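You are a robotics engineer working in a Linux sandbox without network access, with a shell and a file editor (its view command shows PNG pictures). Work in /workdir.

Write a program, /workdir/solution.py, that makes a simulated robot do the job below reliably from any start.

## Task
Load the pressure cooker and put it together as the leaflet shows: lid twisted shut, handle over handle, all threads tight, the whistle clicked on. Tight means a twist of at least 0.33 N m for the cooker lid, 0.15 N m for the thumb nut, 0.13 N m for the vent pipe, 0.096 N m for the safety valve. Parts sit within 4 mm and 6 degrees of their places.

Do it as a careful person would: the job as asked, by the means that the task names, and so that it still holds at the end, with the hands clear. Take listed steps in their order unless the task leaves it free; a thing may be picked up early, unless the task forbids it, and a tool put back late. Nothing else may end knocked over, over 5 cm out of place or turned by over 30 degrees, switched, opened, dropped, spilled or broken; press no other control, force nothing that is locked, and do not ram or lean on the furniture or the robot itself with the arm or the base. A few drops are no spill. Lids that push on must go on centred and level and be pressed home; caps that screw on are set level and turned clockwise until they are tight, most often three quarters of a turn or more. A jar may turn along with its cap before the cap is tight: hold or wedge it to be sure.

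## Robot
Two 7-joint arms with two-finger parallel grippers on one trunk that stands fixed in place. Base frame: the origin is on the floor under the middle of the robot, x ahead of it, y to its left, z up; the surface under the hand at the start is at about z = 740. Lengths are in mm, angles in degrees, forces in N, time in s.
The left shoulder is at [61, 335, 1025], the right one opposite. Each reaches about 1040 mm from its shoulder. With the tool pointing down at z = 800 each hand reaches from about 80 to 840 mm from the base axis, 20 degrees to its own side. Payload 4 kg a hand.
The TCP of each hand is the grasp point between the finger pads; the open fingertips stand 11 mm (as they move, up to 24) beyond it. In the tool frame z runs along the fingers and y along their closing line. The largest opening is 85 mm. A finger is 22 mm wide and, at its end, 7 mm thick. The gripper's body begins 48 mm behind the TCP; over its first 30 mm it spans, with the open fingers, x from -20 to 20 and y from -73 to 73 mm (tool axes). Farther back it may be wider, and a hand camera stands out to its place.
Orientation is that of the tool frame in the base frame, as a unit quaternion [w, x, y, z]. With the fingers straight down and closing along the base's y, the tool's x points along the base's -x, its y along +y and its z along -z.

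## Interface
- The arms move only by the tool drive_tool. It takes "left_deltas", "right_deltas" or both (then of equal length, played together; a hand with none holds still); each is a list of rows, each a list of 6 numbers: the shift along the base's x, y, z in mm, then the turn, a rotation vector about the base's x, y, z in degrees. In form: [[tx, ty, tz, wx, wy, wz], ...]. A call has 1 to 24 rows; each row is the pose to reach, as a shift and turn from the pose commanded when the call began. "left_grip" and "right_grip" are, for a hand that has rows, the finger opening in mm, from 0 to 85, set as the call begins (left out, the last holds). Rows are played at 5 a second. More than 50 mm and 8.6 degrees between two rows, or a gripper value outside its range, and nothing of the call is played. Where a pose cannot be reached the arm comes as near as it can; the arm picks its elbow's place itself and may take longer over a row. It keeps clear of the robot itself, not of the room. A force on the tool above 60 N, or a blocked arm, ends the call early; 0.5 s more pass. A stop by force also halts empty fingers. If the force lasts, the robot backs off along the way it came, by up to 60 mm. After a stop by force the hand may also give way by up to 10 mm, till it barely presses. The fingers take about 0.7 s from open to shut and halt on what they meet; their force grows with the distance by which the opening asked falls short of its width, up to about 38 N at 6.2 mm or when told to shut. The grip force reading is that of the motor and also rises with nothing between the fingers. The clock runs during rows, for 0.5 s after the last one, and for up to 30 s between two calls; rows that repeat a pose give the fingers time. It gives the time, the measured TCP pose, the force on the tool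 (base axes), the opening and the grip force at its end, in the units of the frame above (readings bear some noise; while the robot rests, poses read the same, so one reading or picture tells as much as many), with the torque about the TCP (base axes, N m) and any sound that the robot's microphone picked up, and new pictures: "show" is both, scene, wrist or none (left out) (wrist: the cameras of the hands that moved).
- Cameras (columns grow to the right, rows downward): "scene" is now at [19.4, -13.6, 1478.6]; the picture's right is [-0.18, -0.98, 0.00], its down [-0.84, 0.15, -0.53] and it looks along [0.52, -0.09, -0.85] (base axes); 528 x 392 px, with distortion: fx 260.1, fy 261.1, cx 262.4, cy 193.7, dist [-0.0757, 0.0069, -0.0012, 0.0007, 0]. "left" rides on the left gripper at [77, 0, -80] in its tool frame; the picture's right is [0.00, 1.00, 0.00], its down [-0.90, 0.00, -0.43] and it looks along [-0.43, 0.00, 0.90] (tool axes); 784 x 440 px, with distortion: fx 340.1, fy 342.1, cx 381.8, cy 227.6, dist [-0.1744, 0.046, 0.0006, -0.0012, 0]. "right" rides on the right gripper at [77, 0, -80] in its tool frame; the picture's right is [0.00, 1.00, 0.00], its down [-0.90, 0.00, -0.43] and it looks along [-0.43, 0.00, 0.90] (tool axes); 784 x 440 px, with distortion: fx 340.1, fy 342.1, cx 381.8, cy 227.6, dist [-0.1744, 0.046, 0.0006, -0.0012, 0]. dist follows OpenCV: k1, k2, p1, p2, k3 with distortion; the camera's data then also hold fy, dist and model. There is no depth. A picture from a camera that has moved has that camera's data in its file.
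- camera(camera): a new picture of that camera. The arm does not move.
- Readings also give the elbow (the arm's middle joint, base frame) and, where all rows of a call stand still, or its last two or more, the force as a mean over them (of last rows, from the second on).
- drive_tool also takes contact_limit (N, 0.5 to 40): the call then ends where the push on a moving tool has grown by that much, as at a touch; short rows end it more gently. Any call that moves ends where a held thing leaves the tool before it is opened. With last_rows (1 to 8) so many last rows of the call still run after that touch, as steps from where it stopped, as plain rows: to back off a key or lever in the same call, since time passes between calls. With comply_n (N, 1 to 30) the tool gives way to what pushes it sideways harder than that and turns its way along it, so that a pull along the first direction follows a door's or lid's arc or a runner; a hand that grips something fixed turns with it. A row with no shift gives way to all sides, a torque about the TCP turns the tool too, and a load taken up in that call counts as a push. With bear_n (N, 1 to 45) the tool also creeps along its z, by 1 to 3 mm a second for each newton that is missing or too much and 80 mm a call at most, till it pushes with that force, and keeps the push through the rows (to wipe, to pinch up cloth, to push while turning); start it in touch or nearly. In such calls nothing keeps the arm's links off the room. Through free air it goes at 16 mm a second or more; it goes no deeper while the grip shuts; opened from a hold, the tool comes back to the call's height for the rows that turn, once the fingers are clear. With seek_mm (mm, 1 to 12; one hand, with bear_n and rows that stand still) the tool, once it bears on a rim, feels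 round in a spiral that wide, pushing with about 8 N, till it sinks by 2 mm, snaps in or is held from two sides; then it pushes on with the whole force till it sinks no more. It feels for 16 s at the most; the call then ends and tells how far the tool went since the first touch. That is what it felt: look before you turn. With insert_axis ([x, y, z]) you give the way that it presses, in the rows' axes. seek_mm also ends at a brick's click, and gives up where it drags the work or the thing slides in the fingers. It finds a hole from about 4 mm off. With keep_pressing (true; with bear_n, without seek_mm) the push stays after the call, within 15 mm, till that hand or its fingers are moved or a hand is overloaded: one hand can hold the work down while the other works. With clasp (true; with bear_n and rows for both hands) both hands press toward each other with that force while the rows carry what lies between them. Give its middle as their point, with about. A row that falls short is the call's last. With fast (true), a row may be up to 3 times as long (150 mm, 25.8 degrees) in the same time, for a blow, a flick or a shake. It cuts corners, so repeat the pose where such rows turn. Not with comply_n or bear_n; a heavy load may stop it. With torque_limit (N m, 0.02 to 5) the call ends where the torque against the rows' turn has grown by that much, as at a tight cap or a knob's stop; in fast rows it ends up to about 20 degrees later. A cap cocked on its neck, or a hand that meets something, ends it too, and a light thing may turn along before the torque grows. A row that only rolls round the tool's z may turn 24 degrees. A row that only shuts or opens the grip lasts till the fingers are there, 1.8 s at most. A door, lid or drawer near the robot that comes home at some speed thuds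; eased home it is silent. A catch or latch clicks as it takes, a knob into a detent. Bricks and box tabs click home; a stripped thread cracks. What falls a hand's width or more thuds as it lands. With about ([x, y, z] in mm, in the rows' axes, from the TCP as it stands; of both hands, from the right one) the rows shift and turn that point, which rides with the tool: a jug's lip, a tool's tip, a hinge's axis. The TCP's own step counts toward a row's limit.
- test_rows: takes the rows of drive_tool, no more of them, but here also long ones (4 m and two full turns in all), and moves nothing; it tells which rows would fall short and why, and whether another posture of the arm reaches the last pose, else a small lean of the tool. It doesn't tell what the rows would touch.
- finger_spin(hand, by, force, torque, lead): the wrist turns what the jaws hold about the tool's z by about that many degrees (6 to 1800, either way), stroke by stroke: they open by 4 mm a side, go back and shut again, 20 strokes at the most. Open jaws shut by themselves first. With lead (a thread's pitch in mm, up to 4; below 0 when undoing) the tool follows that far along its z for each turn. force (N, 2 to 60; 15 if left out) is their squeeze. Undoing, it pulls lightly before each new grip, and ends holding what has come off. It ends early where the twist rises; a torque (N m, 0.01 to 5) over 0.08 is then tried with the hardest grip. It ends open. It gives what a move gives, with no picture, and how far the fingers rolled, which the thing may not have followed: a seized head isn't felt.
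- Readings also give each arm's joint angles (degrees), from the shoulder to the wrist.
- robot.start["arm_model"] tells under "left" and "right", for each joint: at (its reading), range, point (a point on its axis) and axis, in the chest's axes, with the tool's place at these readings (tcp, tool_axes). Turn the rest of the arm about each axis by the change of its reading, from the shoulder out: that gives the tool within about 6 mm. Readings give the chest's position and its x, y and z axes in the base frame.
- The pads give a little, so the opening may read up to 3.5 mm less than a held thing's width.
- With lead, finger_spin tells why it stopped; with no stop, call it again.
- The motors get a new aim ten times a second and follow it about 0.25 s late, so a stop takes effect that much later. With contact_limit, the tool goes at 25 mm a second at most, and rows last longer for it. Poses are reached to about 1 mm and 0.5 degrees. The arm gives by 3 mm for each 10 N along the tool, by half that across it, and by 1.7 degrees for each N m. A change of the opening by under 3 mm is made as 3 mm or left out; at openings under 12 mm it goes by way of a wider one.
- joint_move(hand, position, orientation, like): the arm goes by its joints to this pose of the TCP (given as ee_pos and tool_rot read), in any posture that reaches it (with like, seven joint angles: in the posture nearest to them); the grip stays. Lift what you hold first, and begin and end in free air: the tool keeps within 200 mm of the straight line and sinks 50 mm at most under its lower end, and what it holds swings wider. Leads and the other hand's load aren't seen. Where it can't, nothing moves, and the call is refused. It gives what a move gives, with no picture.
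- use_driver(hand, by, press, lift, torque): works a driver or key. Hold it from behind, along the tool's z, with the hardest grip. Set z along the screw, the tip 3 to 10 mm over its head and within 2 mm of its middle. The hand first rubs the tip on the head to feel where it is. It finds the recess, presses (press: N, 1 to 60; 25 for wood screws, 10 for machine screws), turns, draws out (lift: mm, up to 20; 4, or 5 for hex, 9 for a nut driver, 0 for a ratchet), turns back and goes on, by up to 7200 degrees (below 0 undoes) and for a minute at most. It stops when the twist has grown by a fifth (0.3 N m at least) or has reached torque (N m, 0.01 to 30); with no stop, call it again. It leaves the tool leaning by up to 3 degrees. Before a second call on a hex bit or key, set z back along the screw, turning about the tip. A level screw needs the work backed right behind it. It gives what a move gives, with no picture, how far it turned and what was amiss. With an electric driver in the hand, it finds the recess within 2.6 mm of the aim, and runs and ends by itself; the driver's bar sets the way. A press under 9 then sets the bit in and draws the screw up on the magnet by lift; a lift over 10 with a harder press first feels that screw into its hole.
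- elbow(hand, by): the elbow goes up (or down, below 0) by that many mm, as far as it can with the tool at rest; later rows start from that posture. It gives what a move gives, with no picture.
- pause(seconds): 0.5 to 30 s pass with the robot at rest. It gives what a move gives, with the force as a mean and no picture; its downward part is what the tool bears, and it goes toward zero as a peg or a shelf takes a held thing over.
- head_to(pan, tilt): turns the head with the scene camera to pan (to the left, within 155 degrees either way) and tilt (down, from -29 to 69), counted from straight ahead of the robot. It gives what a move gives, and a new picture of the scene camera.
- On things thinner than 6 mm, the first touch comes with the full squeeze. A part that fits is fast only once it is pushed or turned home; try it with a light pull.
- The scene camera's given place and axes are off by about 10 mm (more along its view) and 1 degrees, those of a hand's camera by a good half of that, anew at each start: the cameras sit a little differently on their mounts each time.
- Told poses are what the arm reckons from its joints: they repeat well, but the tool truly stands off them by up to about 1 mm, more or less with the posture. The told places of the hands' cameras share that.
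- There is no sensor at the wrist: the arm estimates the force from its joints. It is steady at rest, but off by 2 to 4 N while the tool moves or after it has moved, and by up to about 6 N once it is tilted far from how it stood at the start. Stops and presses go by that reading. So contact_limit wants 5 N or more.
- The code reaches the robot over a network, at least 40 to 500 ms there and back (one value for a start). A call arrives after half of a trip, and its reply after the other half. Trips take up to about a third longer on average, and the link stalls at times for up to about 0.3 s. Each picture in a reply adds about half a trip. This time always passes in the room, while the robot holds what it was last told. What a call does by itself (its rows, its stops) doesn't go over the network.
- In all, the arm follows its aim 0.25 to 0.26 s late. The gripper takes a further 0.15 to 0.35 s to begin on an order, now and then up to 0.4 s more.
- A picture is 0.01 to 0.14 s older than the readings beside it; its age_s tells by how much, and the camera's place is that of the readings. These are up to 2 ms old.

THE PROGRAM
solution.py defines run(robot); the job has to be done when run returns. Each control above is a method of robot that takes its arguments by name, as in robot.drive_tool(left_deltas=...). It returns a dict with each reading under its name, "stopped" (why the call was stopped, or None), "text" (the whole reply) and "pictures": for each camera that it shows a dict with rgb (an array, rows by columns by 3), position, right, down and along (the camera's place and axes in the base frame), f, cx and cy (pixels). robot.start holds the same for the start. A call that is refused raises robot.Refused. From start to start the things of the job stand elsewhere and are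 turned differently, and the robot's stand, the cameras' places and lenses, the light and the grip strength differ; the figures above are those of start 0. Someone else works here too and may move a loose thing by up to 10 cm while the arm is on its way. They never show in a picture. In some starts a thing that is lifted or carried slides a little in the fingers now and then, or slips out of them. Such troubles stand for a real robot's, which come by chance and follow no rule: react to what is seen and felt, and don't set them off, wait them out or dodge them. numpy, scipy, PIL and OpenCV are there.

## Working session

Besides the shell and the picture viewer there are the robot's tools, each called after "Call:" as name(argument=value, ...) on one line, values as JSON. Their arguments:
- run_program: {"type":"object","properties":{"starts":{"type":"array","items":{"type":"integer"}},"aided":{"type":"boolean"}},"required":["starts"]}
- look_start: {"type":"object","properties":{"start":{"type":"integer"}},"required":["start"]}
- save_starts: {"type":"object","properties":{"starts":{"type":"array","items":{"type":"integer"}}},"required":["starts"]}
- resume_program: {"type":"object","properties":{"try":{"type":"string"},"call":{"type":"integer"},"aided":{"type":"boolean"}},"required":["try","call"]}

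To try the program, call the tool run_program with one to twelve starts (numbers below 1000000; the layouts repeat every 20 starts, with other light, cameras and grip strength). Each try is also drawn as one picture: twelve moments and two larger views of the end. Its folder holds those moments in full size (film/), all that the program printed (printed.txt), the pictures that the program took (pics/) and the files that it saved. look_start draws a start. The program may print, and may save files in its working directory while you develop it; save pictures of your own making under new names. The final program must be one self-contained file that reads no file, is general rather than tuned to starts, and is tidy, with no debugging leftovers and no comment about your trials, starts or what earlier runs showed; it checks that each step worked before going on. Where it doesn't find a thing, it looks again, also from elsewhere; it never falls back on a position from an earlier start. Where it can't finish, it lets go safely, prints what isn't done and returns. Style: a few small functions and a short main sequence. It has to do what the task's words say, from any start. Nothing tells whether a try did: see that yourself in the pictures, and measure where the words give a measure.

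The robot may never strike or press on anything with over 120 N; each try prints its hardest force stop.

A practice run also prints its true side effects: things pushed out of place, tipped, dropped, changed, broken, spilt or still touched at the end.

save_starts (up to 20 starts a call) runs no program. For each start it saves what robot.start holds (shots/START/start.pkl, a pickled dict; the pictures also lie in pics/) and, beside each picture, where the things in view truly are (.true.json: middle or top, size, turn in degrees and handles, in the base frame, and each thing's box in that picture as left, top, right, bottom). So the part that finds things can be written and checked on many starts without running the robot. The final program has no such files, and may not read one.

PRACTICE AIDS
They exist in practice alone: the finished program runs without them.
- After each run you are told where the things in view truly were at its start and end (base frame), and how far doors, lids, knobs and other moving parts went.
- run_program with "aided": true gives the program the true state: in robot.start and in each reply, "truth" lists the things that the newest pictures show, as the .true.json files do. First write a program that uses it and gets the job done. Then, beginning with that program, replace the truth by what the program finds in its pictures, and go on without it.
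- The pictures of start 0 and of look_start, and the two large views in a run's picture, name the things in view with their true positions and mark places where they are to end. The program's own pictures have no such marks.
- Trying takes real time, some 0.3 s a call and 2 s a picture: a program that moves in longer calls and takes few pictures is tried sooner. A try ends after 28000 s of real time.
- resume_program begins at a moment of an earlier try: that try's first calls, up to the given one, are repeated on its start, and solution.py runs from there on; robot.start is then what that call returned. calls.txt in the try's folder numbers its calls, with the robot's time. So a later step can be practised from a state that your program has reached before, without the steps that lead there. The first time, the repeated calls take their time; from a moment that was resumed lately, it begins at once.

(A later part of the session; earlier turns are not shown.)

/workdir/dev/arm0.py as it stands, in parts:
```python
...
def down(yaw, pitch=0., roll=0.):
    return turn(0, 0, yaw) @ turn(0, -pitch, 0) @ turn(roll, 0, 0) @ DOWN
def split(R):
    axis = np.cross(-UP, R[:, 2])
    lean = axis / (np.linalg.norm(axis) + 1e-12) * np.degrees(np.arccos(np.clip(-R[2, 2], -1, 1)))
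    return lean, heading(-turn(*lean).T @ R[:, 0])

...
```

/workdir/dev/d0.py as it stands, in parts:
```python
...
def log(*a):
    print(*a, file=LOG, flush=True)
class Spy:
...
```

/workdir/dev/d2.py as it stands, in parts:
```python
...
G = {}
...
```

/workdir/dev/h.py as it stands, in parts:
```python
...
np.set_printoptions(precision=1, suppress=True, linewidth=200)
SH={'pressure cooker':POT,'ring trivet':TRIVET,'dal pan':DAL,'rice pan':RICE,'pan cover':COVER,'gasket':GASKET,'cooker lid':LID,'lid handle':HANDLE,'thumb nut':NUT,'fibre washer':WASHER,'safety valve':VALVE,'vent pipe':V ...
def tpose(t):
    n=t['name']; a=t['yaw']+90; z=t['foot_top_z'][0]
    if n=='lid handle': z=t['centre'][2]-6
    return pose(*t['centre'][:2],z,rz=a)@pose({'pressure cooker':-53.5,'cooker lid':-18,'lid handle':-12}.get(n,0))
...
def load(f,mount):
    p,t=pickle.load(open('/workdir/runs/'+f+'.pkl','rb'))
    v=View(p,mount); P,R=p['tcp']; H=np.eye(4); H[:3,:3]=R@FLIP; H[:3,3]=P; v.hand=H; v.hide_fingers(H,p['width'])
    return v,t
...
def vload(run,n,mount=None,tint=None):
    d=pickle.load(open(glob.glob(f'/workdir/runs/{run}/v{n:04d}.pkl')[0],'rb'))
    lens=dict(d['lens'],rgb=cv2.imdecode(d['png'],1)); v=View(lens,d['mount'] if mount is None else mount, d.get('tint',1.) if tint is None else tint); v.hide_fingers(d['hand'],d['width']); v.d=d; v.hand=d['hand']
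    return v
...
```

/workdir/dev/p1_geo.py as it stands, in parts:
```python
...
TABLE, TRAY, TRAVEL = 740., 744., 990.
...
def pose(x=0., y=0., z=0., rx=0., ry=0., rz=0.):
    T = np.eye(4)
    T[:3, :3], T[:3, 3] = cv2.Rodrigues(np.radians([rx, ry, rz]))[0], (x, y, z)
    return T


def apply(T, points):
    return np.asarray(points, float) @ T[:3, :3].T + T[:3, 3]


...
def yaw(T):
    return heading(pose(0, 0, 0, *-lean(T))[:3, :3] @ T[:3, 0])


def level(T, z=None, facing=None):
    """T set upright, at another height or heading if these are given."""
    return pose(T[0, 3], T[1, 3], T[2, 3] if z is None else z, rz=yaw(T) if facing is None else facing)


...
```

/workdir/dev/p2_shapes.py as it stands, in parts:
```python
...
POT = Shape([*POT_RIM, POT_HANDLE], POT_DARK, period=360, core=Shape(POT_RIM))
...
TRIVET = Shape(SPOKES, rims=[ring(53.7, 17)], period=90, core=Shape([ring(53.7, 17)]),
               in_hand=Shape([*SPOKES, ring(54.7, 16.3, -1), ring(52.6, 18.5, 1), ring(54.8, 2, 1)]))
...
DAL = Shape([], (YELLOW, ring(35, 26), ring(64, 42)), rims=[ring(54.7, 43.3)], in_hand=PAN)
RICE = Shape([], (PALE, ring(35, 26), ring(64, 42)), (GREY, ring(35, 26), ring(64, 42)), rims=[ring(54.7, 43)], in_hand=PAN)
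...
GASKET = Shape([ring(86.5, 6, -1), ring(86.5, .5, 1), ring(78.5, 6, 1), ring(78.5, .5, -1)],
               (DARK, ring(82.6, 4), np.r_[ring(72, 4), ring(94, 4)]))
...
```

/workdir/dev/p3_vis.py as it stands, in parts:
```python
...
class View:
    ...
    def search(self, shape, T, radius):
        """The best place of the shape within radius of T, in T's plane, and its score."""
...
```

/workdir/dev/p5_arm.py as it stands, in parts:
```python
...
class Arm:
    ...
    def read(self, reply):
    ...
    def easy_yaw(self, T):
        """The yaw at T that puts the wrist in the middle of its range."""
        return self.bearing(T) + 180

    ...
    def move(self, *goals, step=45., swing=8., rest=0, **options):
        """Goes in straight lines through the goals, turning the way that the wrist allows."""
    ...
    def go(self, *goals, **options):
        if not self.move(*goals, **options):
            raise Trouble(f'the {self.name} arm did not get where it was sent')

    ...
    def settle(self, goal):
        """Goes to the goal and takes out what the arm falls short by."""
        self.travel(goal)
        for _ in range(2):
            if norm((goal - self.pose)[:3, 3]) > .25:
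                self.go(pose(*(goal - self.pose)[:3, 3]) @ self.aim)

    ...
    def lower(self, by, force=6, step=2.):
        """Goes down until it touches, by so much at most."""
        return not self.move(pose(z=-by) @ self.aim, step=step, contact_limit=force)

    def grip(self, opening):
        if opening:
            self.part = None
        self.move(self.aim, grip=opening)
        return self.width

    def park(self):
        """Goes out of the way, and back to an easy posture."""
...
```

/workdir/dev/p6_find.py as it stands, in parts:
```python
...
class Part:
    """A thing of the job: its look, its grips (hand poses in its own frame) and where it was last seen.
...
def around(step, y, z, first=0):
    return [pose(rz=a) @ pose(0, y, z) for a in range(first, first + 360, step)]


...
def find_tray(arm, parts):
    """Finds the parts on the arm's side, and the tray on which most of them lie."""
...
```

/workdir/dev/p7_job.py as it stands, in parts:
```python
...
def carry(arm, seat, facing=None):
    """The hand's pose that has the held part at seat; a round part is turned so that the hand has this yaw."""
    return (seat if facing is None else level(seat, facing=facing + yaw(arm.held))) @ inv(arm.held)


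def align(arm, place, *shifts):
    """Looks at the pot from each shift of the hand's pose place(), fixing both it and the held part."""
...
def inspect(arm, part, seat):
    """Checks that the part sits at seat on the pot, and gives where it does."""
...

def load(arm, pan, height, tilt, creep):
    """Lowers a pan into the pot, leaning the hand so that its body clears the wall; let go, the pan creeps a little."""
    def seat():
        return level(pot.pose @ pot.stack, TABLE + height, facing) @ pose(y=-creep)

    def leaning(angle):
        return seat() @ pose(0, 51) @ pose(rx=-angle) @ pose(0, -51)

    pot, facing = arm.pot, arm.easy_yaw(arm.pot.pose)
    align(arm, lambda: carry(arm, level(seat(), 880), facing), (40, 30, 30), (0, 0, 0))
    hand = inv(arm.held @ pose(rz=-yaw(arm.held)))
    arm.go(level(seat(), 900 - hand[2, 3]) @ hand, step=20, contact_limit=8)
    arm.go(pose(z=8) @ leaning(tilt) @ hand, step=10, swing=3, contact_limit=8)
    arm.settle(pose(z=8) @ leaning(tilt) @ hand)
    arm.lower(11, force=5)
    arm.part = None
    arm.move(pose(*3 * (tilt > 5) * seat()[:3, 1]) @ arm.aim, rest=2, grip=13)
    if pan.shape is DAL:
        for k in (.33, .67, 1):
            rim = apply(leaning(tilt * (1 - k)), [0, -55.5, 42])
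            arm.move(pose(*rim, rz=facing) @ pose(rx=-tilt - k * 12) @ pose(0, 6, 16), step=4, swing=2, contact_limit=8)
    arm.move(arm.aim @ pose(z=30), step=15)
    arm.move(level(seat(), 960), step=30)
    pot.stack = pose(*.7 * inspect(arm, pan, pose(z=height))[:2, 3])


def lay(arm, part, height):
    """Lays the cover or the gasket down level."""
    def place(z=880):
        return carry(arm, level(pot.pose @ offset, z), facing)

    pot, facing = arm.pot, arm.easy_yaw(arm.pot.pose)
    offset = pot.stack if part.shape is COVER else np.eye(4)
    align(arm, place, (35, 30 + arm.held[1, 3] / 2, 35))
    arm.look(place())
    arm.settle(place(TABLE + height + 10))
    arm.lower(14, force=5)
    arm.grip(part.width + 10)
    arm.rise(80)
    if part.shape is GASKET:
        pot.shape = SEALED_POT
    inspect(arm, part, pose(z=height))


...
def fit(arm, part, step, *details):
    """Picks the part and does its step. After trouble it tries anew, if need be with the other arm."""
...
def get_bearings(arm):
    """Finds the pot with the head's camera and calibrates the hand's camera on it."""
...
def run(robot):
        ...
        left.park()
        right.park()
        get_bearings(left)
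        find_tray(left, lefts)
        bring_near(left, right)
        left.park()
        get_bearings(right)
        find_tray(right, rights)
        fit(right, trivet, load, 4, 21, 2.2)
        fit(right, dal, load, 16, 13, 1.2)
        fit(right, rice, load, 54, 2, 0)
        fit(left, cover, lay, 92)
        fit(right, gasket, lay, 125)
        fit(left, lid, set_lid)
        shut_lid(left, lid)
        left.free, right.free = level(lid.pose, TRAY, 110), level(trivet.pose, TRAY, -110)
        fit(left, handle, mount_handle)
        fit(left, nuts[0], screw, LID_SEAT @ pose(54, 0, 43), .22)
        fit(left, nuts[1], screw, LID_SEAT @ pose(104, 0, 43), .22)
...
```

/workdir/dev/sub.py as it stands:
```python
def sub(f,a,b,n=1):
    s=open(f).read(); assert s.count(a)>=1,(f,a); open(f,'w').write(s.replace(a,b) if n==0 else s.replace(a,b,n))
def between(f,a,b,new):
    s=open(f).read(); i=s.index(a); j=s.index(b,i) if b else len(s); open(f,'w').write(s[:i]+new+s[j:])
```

```bash
cd /workdir/dev && cat > t3.py <<'E'
exec(open('h.py').read())
import re
rows={k:[] for k in ('trivet','dal pan','rice pan')}
for f in sorted(glob.glob('/workdir/runs/0[34]*_start*/dev.txt')):
    if int(f.split('/')[-2][:3])<30: continue
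    s=open(f).read()
    for k in rows:
        m=re.search(r'== '+k+r'.*?track \[(\d+)\] (?:(?!track).)*?  inspect \[([^\]]*)\]',s,re.S)
        if not m: continue
        n=int(m[1]); meas=np.array(m[2].split(),float)
        try: d=pickle.load(open(f.replace('dev.txt',f'v{n:04d}.pkl'),'rb'))
        except Exception: continue
        t={x['name']:x for x in d['truth']}; kk='ring trivet' if k=='trivet' else k
        if kk not in t: continue
        P=tpose(t['pressure cooker']); tr=apply(inv(P),np.array(t[kk]['centre'],float))
        b=np.degrees(np.arctan2(P[1,3]+335,P[0,3]-61))+180-yaw(P); M=pose(rz=-b)[:2,:2]
        if norm(tr[:2])<8: rows[k].append(np.r_[M@meas[:2],M@tr[:2]])
np.set_printoptions(precision=2)
for k,r in rows.items():
    r=np.array(r); print(k,len(r),'mean',r.mean(0),'sd',r.std(0),'slope',[np.polyfit(r[:,i],r[:,2+i],1)[0].round(2) for i in (0,1)],'resid',(r[:,:2]-r[:,2:]).std(0))
E
python3 t3.py; cat d0.py d2.py | head -120; cat mkprac.py prac.py b.sh mk.sh
```

```text
trivet 48 mean [-0.09  0.57  0.12  0.63] sd [0.57 0.71 0.74 0.62] slope [np.float64(0.8), np.float64(0.47)] resid [0.59 0.65]
dal pan 48 mean [-0.34  2.06  0.2   1.96] sd [0.53 1.01 0.59 1.03] slope [np.float64(0.79), np.float64(0.88)] resid [0.44 0.53]
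rice pan 48 mean [-0.25  2.03 -0.12  2.28] sd [0.72 1.18 0.79 1.07] slope [np.float64(0.85), np.float64(0.79)] resid [0.51 0.56]

import pickle
np.set_printoptions(precision=1, suppress=True, linewidth=200)
STD = ('clock', 'left_', 'right_', 'chest', 'head', 'left joints', 'right joints', 'taken', 'fingers rolled', 'strokes')
LOG = open('dev.txt', 'w')
def log(*a):
    print(*a, file=LOG, flush=True)
class Spy:
    def __init__(s, robot):
        s._r, s.start, s.Refused, s.n, s.truth, s.clock = robot, robot.start, robot.Refused, 0, [], 0
        s.log = open('log.txt', 'w')
    def __getattr__(s, name):
        def f(**kw):
            try: r = getattr(s._r, name)(**kw)
            except s.Refused as e:
                log('  REFUSED', name, e); raise
            s.n += 1; s.clock = r.get('clock', s.clock)
            if r.get('pictures'): s.truth = r.get('truth') or []
            s.log.write(f'#{s.n} {name} { {k: (np.round(v[-1], 1).tolist(), len(v)) if "deltas" in k else v for k, v in kw.items()} }\n{r["text"]}\n'); s.log.flush()
            extra = [l for l in r['text'].split('\n') if l and not l.startswith(STD) and not ('changed by as much' in l and 'hand on' not in l)]
            if extra and not ("contact" in extra[0] or "push" in extra[0] or name == "finger_spin"): log(f'  #{s.n} {name}:', ' | '.join(extra).replace('the commanded pose now lies on the row\'s line, as far along as the tool got', '').replace('the commanded pose is now the measured one', '')[:200])
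            return r
        return f
def tpose(t):
    n = t['name']; z = t['foot_top_z'][0]
    if t['tilt'] and n not in ('pressure cooker', 'cooker lid'): z = t['centre'][2] - t['size'][2] / 2 + .5
    return pose(*t['centre'][:2], z, rz=t['yaw'] + 90) @ pose({'pressure cooker': -53.5, 'cooker lid': -18, 'lid handle': -12}.get(n, 0))
def fmt(T):
    return '[%.1f %.1f %.1f] y%.1f t%.1f' % (*T[:3, 3], yaw(T), norm(lean(T)))
def versus(robot, name, T, period=0):
    ts = [t for t in robot.truth if t['name'] == name]
    if not ts: return fmt(T)
    t = min(ts, key=lambda t: norm((tpose(t) - T)[:3, 3])); P = tpose(t)
    return fmt(T) + ' err %s' % (T - P)[:3, 3] + (' %.1f' % wrap(yaw(T) - yaw(P), period) if period else '') + (' tt%d' % t['tilt'] if t['tilt'] else '')
_look = Arm.look
def look(self, place=None, **options):
    before = self.held
    view = _look(self, place, **options)
    view.n = self.robot.n
    lens = {k: v for k, v in view.lens.items() if k != 'rgb'}
    part = self.part and self.part.name
    pickle.dump(dict(lens=lens, png=cv2.imencode('.png', view.lens['rgb'])[1], hand=self.pose, width=self.width, mount=self.mount, tint=self.tint, arm=self.name,
                     part=part, before=before, held=self.held, truth=self.robot.truth), open('v%04d.pkl' % view.n, 'wb'))
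    if part: log(f'  #{view.n} held', fmt(self.held), '|', versus(self.robot, part, self.pose @ self.held, self.part.shape.period))
    return view
Arm.look = look

TN = {'pot': 'pressure cooker', 'trivet': 'ring trivet', 'cover': 'pan cover', 'lid': 'cooker lid', 'handle': 'lid handle', 'washer': 'fibre washer', 'whistle': 'whistle weight'}
_versus = versus
def versus(robot, name, T, period=0): return _versus(robot, TN.get(name, name), T, period)
G = {}
def wrapf(name, after):
    f = globals()[name]
    def g(*a, **k):
        try: r = f(*a, **k)
        except Trouble as e:
            log(f'  !{name} #{G["r"].n}:', e); raise
        after(r, *a, **k); return r
    globals()[name] = g
def vs(part):
    if part.pose is None: return None
    if part.shape in (SHUT_POT, HANDLED_POT): return versus(G['r'], 'lid', part.pose @ LID_SEAT, 360)
    return versus(G['r'], part.name, part.pose, part.shape.period)
def mets(views, part): return ' '.join('%.2f' % v.met(part.shape, part.pose) for v in views)
wrapf('measure', lambda r, arm, views, part: log('  measure', [v.n for v in views], vs(part), 'met', mets(views, part)))
wrapf('track', lambda r, views, base: log('  track', [v.n for v in views], vs(base), 'met', mets(views, base)))
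wrapf('locate', lambda r, arm, part: part is arm.pot and log('  locate', r.n, vs(part), 'met', mets([r], part)))
wrapf('inspect', lambda r, arm, part, seat, *a: log('  inspect', fmt(inv(seat) @ r), '|', versus(G['r'], part.name, arm.pot.pose @ r, part.shape.period)))
wrapf('get_bearings', lambda r, arm: log('cal', arm.name, arm.mount[:3, 3], rotvec(arm.mount[:3, :3]).round(2).tolist(), vs(arm.pot)))
wrapf('pick', lambda r, arm, part: log('  picked #%d' % G['r'].n, 'w', arm.width, 'held', fmt(arm.held), 'yaw %.0f j7 %.0f' % (yaw(arm.pose), arm.joints[6])))
_fit = fit
def fit(arm, part, *a):
    log(f'== {part.name} #{G["r"].n} t{G["r"].clock:.0f}'); _fit(arm, part, *a)
_spot = spot
def spot(arm, view, part, near, radius):
    T = _spot(arm, view, part, near, radius)
    if T is None or 20 < radius < 300: log('  spot', view.n, part.name, radius, None if T is None else versus(G['r'], part.name, T))
    return T
_lower = Arm.lower
def lower(self, *a, **k):
    r = _lower(self, *a, **k); log('  lower #%d' % G['r'].n, r, fmt(self.pose if self.held is None else self.pose @ self.held), self.force); return r
Arm.lower = lower
_run = run
def run(robot):
    G['r'] = Spy(robot); _run(G['r']); log('clock', G['r'].clock)
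def lie(part): return ('up', 'side', 'upended')[len(part.shape.tips)]
def tilt_of(part):
    ts = [t for t in G['r'].truth if t['name'] == TN.get(part.name, part.name)]
    t = ts and min(ts, key=lambda t: norm(np.array(t['centre'][:2]) - part.pose[:2, 3]))
    return t and (t['tilt'], t['centre'])
wrapf('locate', lambda r, arm, part: part.looks and log('  lies', r.n, part.name, lie(part), fmt(part.pose), tilt_of(part)))
wrapf('quarter_turn', lambda r, arm, waist: log('  quarter', waist, arm.joints))
# mkprac.py body.py run [run ...] -> prac.py with the calibration of these runs; prints the call before the first nut
import sys,re
exec(open('/workdir/dev/h.py').read())
D={}
for run in sys.argv[2:]:
    run,_,call=run.partition(':')
    call=int(call or re.search(r'== thumb nut #(\d+)',open(f'/workdir/runs/{run}/dev.txt').read()).group(1)); M={};TR={}
    for n in vnums(run):
        d=pickle.load(open(f'/workdir/runs/{run}/v{n:04d}.pkl','rb')); M[d['arm']]=d['mount'].tolist()
        for t in d['truth']:
            if n<=call: TR[t['name']]=t
            if n<60 and t['name'] in('cooker lid','ring trivet') and t['centre'][2]<775: TR['0'+t['name']]=t
            if 'tray' in t['name']: TR[t['name']]=t
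    clock=float(open(f'/workdir/runs/{run}/calls.txt').read().split('\n')[call-1].split()[1])
    D[clock]=(M,{k:{a:v[a] for a in('name','centre','yaw','tilt','foot_top_z','size')} for k,v in TR.items() if 'tray' in k or 'cooker' in k or k[0]=='0'}); print(run,call,clock)
open('/workdir/dev/prac.py','w').write(f'''
PRAC={D!r}
def setup(robot, things):
    MOUNTS, TR = PRAC[min(PRAC, key=lambda c: abs(c - robot.start['clock']))]
    G['r'] = robot = Spy(robot)
    pot = Part('pot', HANDLED_POT, 30, 12, [], TABLE); pot.pose = level(tpose(TR['cooker lid']), TABLE)
    left, right = Arm(robot, 'left', pot, things), Arm(robot, 'right', pot, things)
    left.other, right.other = right, left
    for arm, tray, free in ((left, 'cooker lid tray', '0cooker lid'), (right, 'cooker pans tray', '0ring trivet')):
        arm.mount = np.array(MOUNTS[arm.name]); arm.tray = level(tpose(TR[tray]), TABLE)
        arm.free = level(tpose(TR[free]), TRAY, 110 * arm.side)
    return robot, pot, left, right
'''+open(sys.argv[1]).read())

PRAC={362.2: ({'left': [[0.9999687205114954, 0.006604973855622361, -0.004351128470764397, -1.7080279662981201], [-0.00658634132396387, 0.9999691386872371, 0.004282730562302798, 0.09713594134437083], [0.004379281512622509, -0.0042539385834285005, 0.9999813627763078, -0.0995719380282699], [0.0, 0.0, 0.0, 1.0]], 'right': [[0.9999607028546779, 0.0040089673018036676, 0.007907017614225352, -2.771570437798586], [-0.00404045623080425, 0.9999839549630058, 0.003970457151517453, -1.687512491310632], [-0.00789097331294157, -0.004002249082472254, 0.9999608565051216, 7.291646801608095], [0.0, 0.0, 0.0, 1.0]]}, {'pressure cooker': {'name': 'pressure cooker', 'centre': [499.0, 82.0, 805.0], 'yaw': -102.0, 'tilt': 0, 'foot_top_z': [740.0, 870.0], 'size': [175.0, 282.0, 130.0]},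 '0ring trivet': {'name': 'ring trivet', 'centre': [386.0, -177.0, 752.0], 'yaw': -91.0, 'tilt': 0, 'foot_top_z': [744.0, 761.0], 'size': [111.0, 111.0, 17.0]}, 'cooker lid': {'name': 'cooker lid', 'centre': [461.0, 103.0, 884.0], 'yaw': -56.0, 'tilt': 0, 'foot_top_z': [858.0, 911.0], 'size': [184.0, 220.0, 53.0]}, '0cooker lid': {'name': 'cooker lid', 'centre': [546.0, 405.0, 770.0], 'yaw': 180.0, 'tilt': 0, 'foot_top_z': [744.0, 797.0], 'size': [184.0, 220.0, 53.0]}, 'cooker pans tray': {'name': 'cooker pans tray', 'centre': [481.0, -259.0, 746.0], 'yaw': -91.0, 'tilt': 0, 'foot_top_z': [740.0, 752.0], 'size': [300.0, 320.0, 12.0]}, 'cooker lid tray': {'name': 'cooker lid tray', 'centre': [486.0, 372.0, 746.0], 'yaw': -90.0, 'tilt': 0, 'foot_top_z': [740.0, 752.0], 'size': [300.0, 320.0, 12.0]}})}
def setup(robot, things):
    MOUNTS, TR = PRAC[min(PRAC, key=lambda c: abs(c - robot.start['clock']))]
    G['r'] = robot = Spy(robot)
    pot = Part('pot', HANDLED_POT, 30, 12, [], TABLE); pot.pose = level(tpose(TR['cooker lid']), TABLE)
    left, right = Arm(robot, 'left', pot, things), Arm(robot, 'right', pot, things)
    left.other, right.other = right, left
    for arm, tray, free in ((left, 'cooker lid tray', '0cooker lid'), (right, 'cooker pans tray', '0ring trivet')):
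        arm.mount = np.array(MOUNTS[arm.name]); arm.tray = level(tpose(TR[tray]), TABLE)
        arm.free = level(tpose(TR[free]), TRAY, 110 * arm.side)
    return robot, pot, left, right
def run(robot):
    robot, pot, left, right = setup(robot, [])
    pot.shape = SHUT_POT
    lid = Part('lid', LID, 44, 29, [pose(z=52, rz=225)])
    shut_lid(left, lid)
    left.park()
#!/bin/bash
cd /workdir/dev; ./mk.sh p1_geo.py p2_shapes.py p3_vis.py p4_cal.py p5_arm.py p6_find.py p7_job.py d0.py d2.py "$@"; cd /tmp; python3 -c "exec(open('/workdir/solution.py').read())"; python3 -m pyflakes /workdir/solution.py 2>/dev/null | grep -v redefinition | head
#!/bin/bash
cat "$@" > /workdir/solution.py
```

```bash
cd /workdir/dev && mkdir -p bak043 && cp p[1-7]_*.py bak043/ && cat sub.py && cat > z4.py <<'E'
from sub import *
between('p7_job.py','def load(','def lay(','''def load(arm, pan, height, tilt):
    """Lowers a pan into the pot, leaning the hand so that its body clears the wall.

    A leaning pan dips the low edge of its foot in short of its place, and moves over before it is set down.
    """
    def seat():
        return level(pot.pose @ pot.stack, TABLE + height, facing) @ pose(y=-short)

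    def leaning(angle):
        return seat() @ pose(0, 51) @ pose(rx=-angle) @ pose(0, -51)

    pot, facing, short = arm.pot, arm.easy_yaw(arm.pot.pose), 2.5 * (tilt > 5)
    align(arm, lambda: carry(arm, level(seat(), 880), facing), (40, 30, 30), (0, 0, 0))
    hand = inv(arm.held @ pose(rz=-yaw(arm.held)))
    arm.go(level(seat(), 900 - hand[2, 3]) @ hand, step=20, contact_limit=8)
    arm.go(pose(z=8) @ leaning(tilt) @ hand, step=10, swing=3, contact_limit=8)
    arm.settle(pose(z=8) @ leaning(tilt) @ hand)
    arm.go(pose(z=-4.5) @ arm.aim, pose(*1.2 * short * seat()[:2, 1], -5) @ arm.aim, step=1.5)
    arm.lower(6, force=5)
    arm.grip(13)
    if pan.shape is DAL:
        for k in (.33, .67, 1):
            rim = apply(leaning(tilt * (1 - k)), [0, -55.5, 42])
            arm.move(pose(*rim, rz=facing) @ pose(rx=-tilt - k * 12) @ pose(0, 6, 16), step=4, swing=2, contact_limit=8)
    arm.move(arm.aim @ pose(z=30), step=15)
    arm.move(level(seat(), 960), step=30)
    pot.stack = pose(*.7 * inspect(arm, pan, pose(z=height))[:2, 3])


''')
sub('p7_job.py','load, 4, 21, 2.2)','load, 4, 22)')
sub('p7_job.py','load, 16, 13, 1.2)','load, 16, 14)')
sub('p7_job.py','load, 54, 2, 0)','load, 54, 2)')
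E
PYTHONPATH=. python3 z4.py; sed -n '/^def load/,/^def lay/p' p7_job.py | head -12
cat > prac_load.py <<'E'

def run(robot):
    G['r'] = robot = Spy(robot)
    pot = Part('pot', POT, 30, 12, [], TABLE)
    pot.stack = np.eye(4)
    trivet = Part('trivet', TRIVET, 20, 3.6, around(90, -53.5, 30, 45))
    dal = Part('dal pan', DAL, 20, 4.3, around(15, -53.5, 54))
    rice = Part('rice pan', RICE, 20, 4.3, around(15, -53.5, 54))
    gasket = Part('gasket', GASKET, 24, 8.8, around(90, -82.6, 24, 45), 752)
    things = [dal, gasket, rice, trivet]
    left, right = Arm(robot, 'left', pot, things), Arm(robot, 'right', pot, things)
    left.other, right.other = right, left
    inject = (-2.5, 0, 2)[int(np.asarray(robot.start['pictures']['scene']['rgb']).sum()) % 3]
    log('inject', inject)
    left.park(); right.park()
    get_bearings(right)
    find_tray(right, list(things))
    fit(right, trivet, load, 4, 22)
    way = pose(rz=right.easy_yaw(pot.pose) - yaw(pot.pose))[:2, 1]
    pot.stack = pose(*inject * way) @ pot.stack
    fit(right, dal, load, 16, 14)
    fit(right, rice, load, 54, 2)
E
./b.sh prac_load.py
```

```text
def sub(f,a,b,n=1):
    s=open(f).read(); assert s.count(a)>=1,(f,a); open(f,'w').write(s.replace(a,b) if n==0 else s.replace(a,b,n))
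def between(f,a,b,new):
    s=open(f).read(); i=s.index(a); j=s.index(b,i) if b else len(s); open(f,'w').write(s[:i]+new+s[j:])
def load(arm, pan, height, tilt):
    """Lowers a pan into the pot, leaning the hand so that its body clears the wall.

    A leaning pan dips the low edge of its foot in short of its place, and moves over before it is set down.
    """
    def seat():
        return level(pot.pose @ pot.stack, TABLE + height, facing) @ pose(y=-short)

    def leaning(angle):
        return seat() @ pose(0, 51) @ pose(rx=-angle) @ pose(0, -51)

    pot, facing, short = arm.pot, arm.easy_yaw(arm.pot.pose), 2.5 * (tilt > 5)
```

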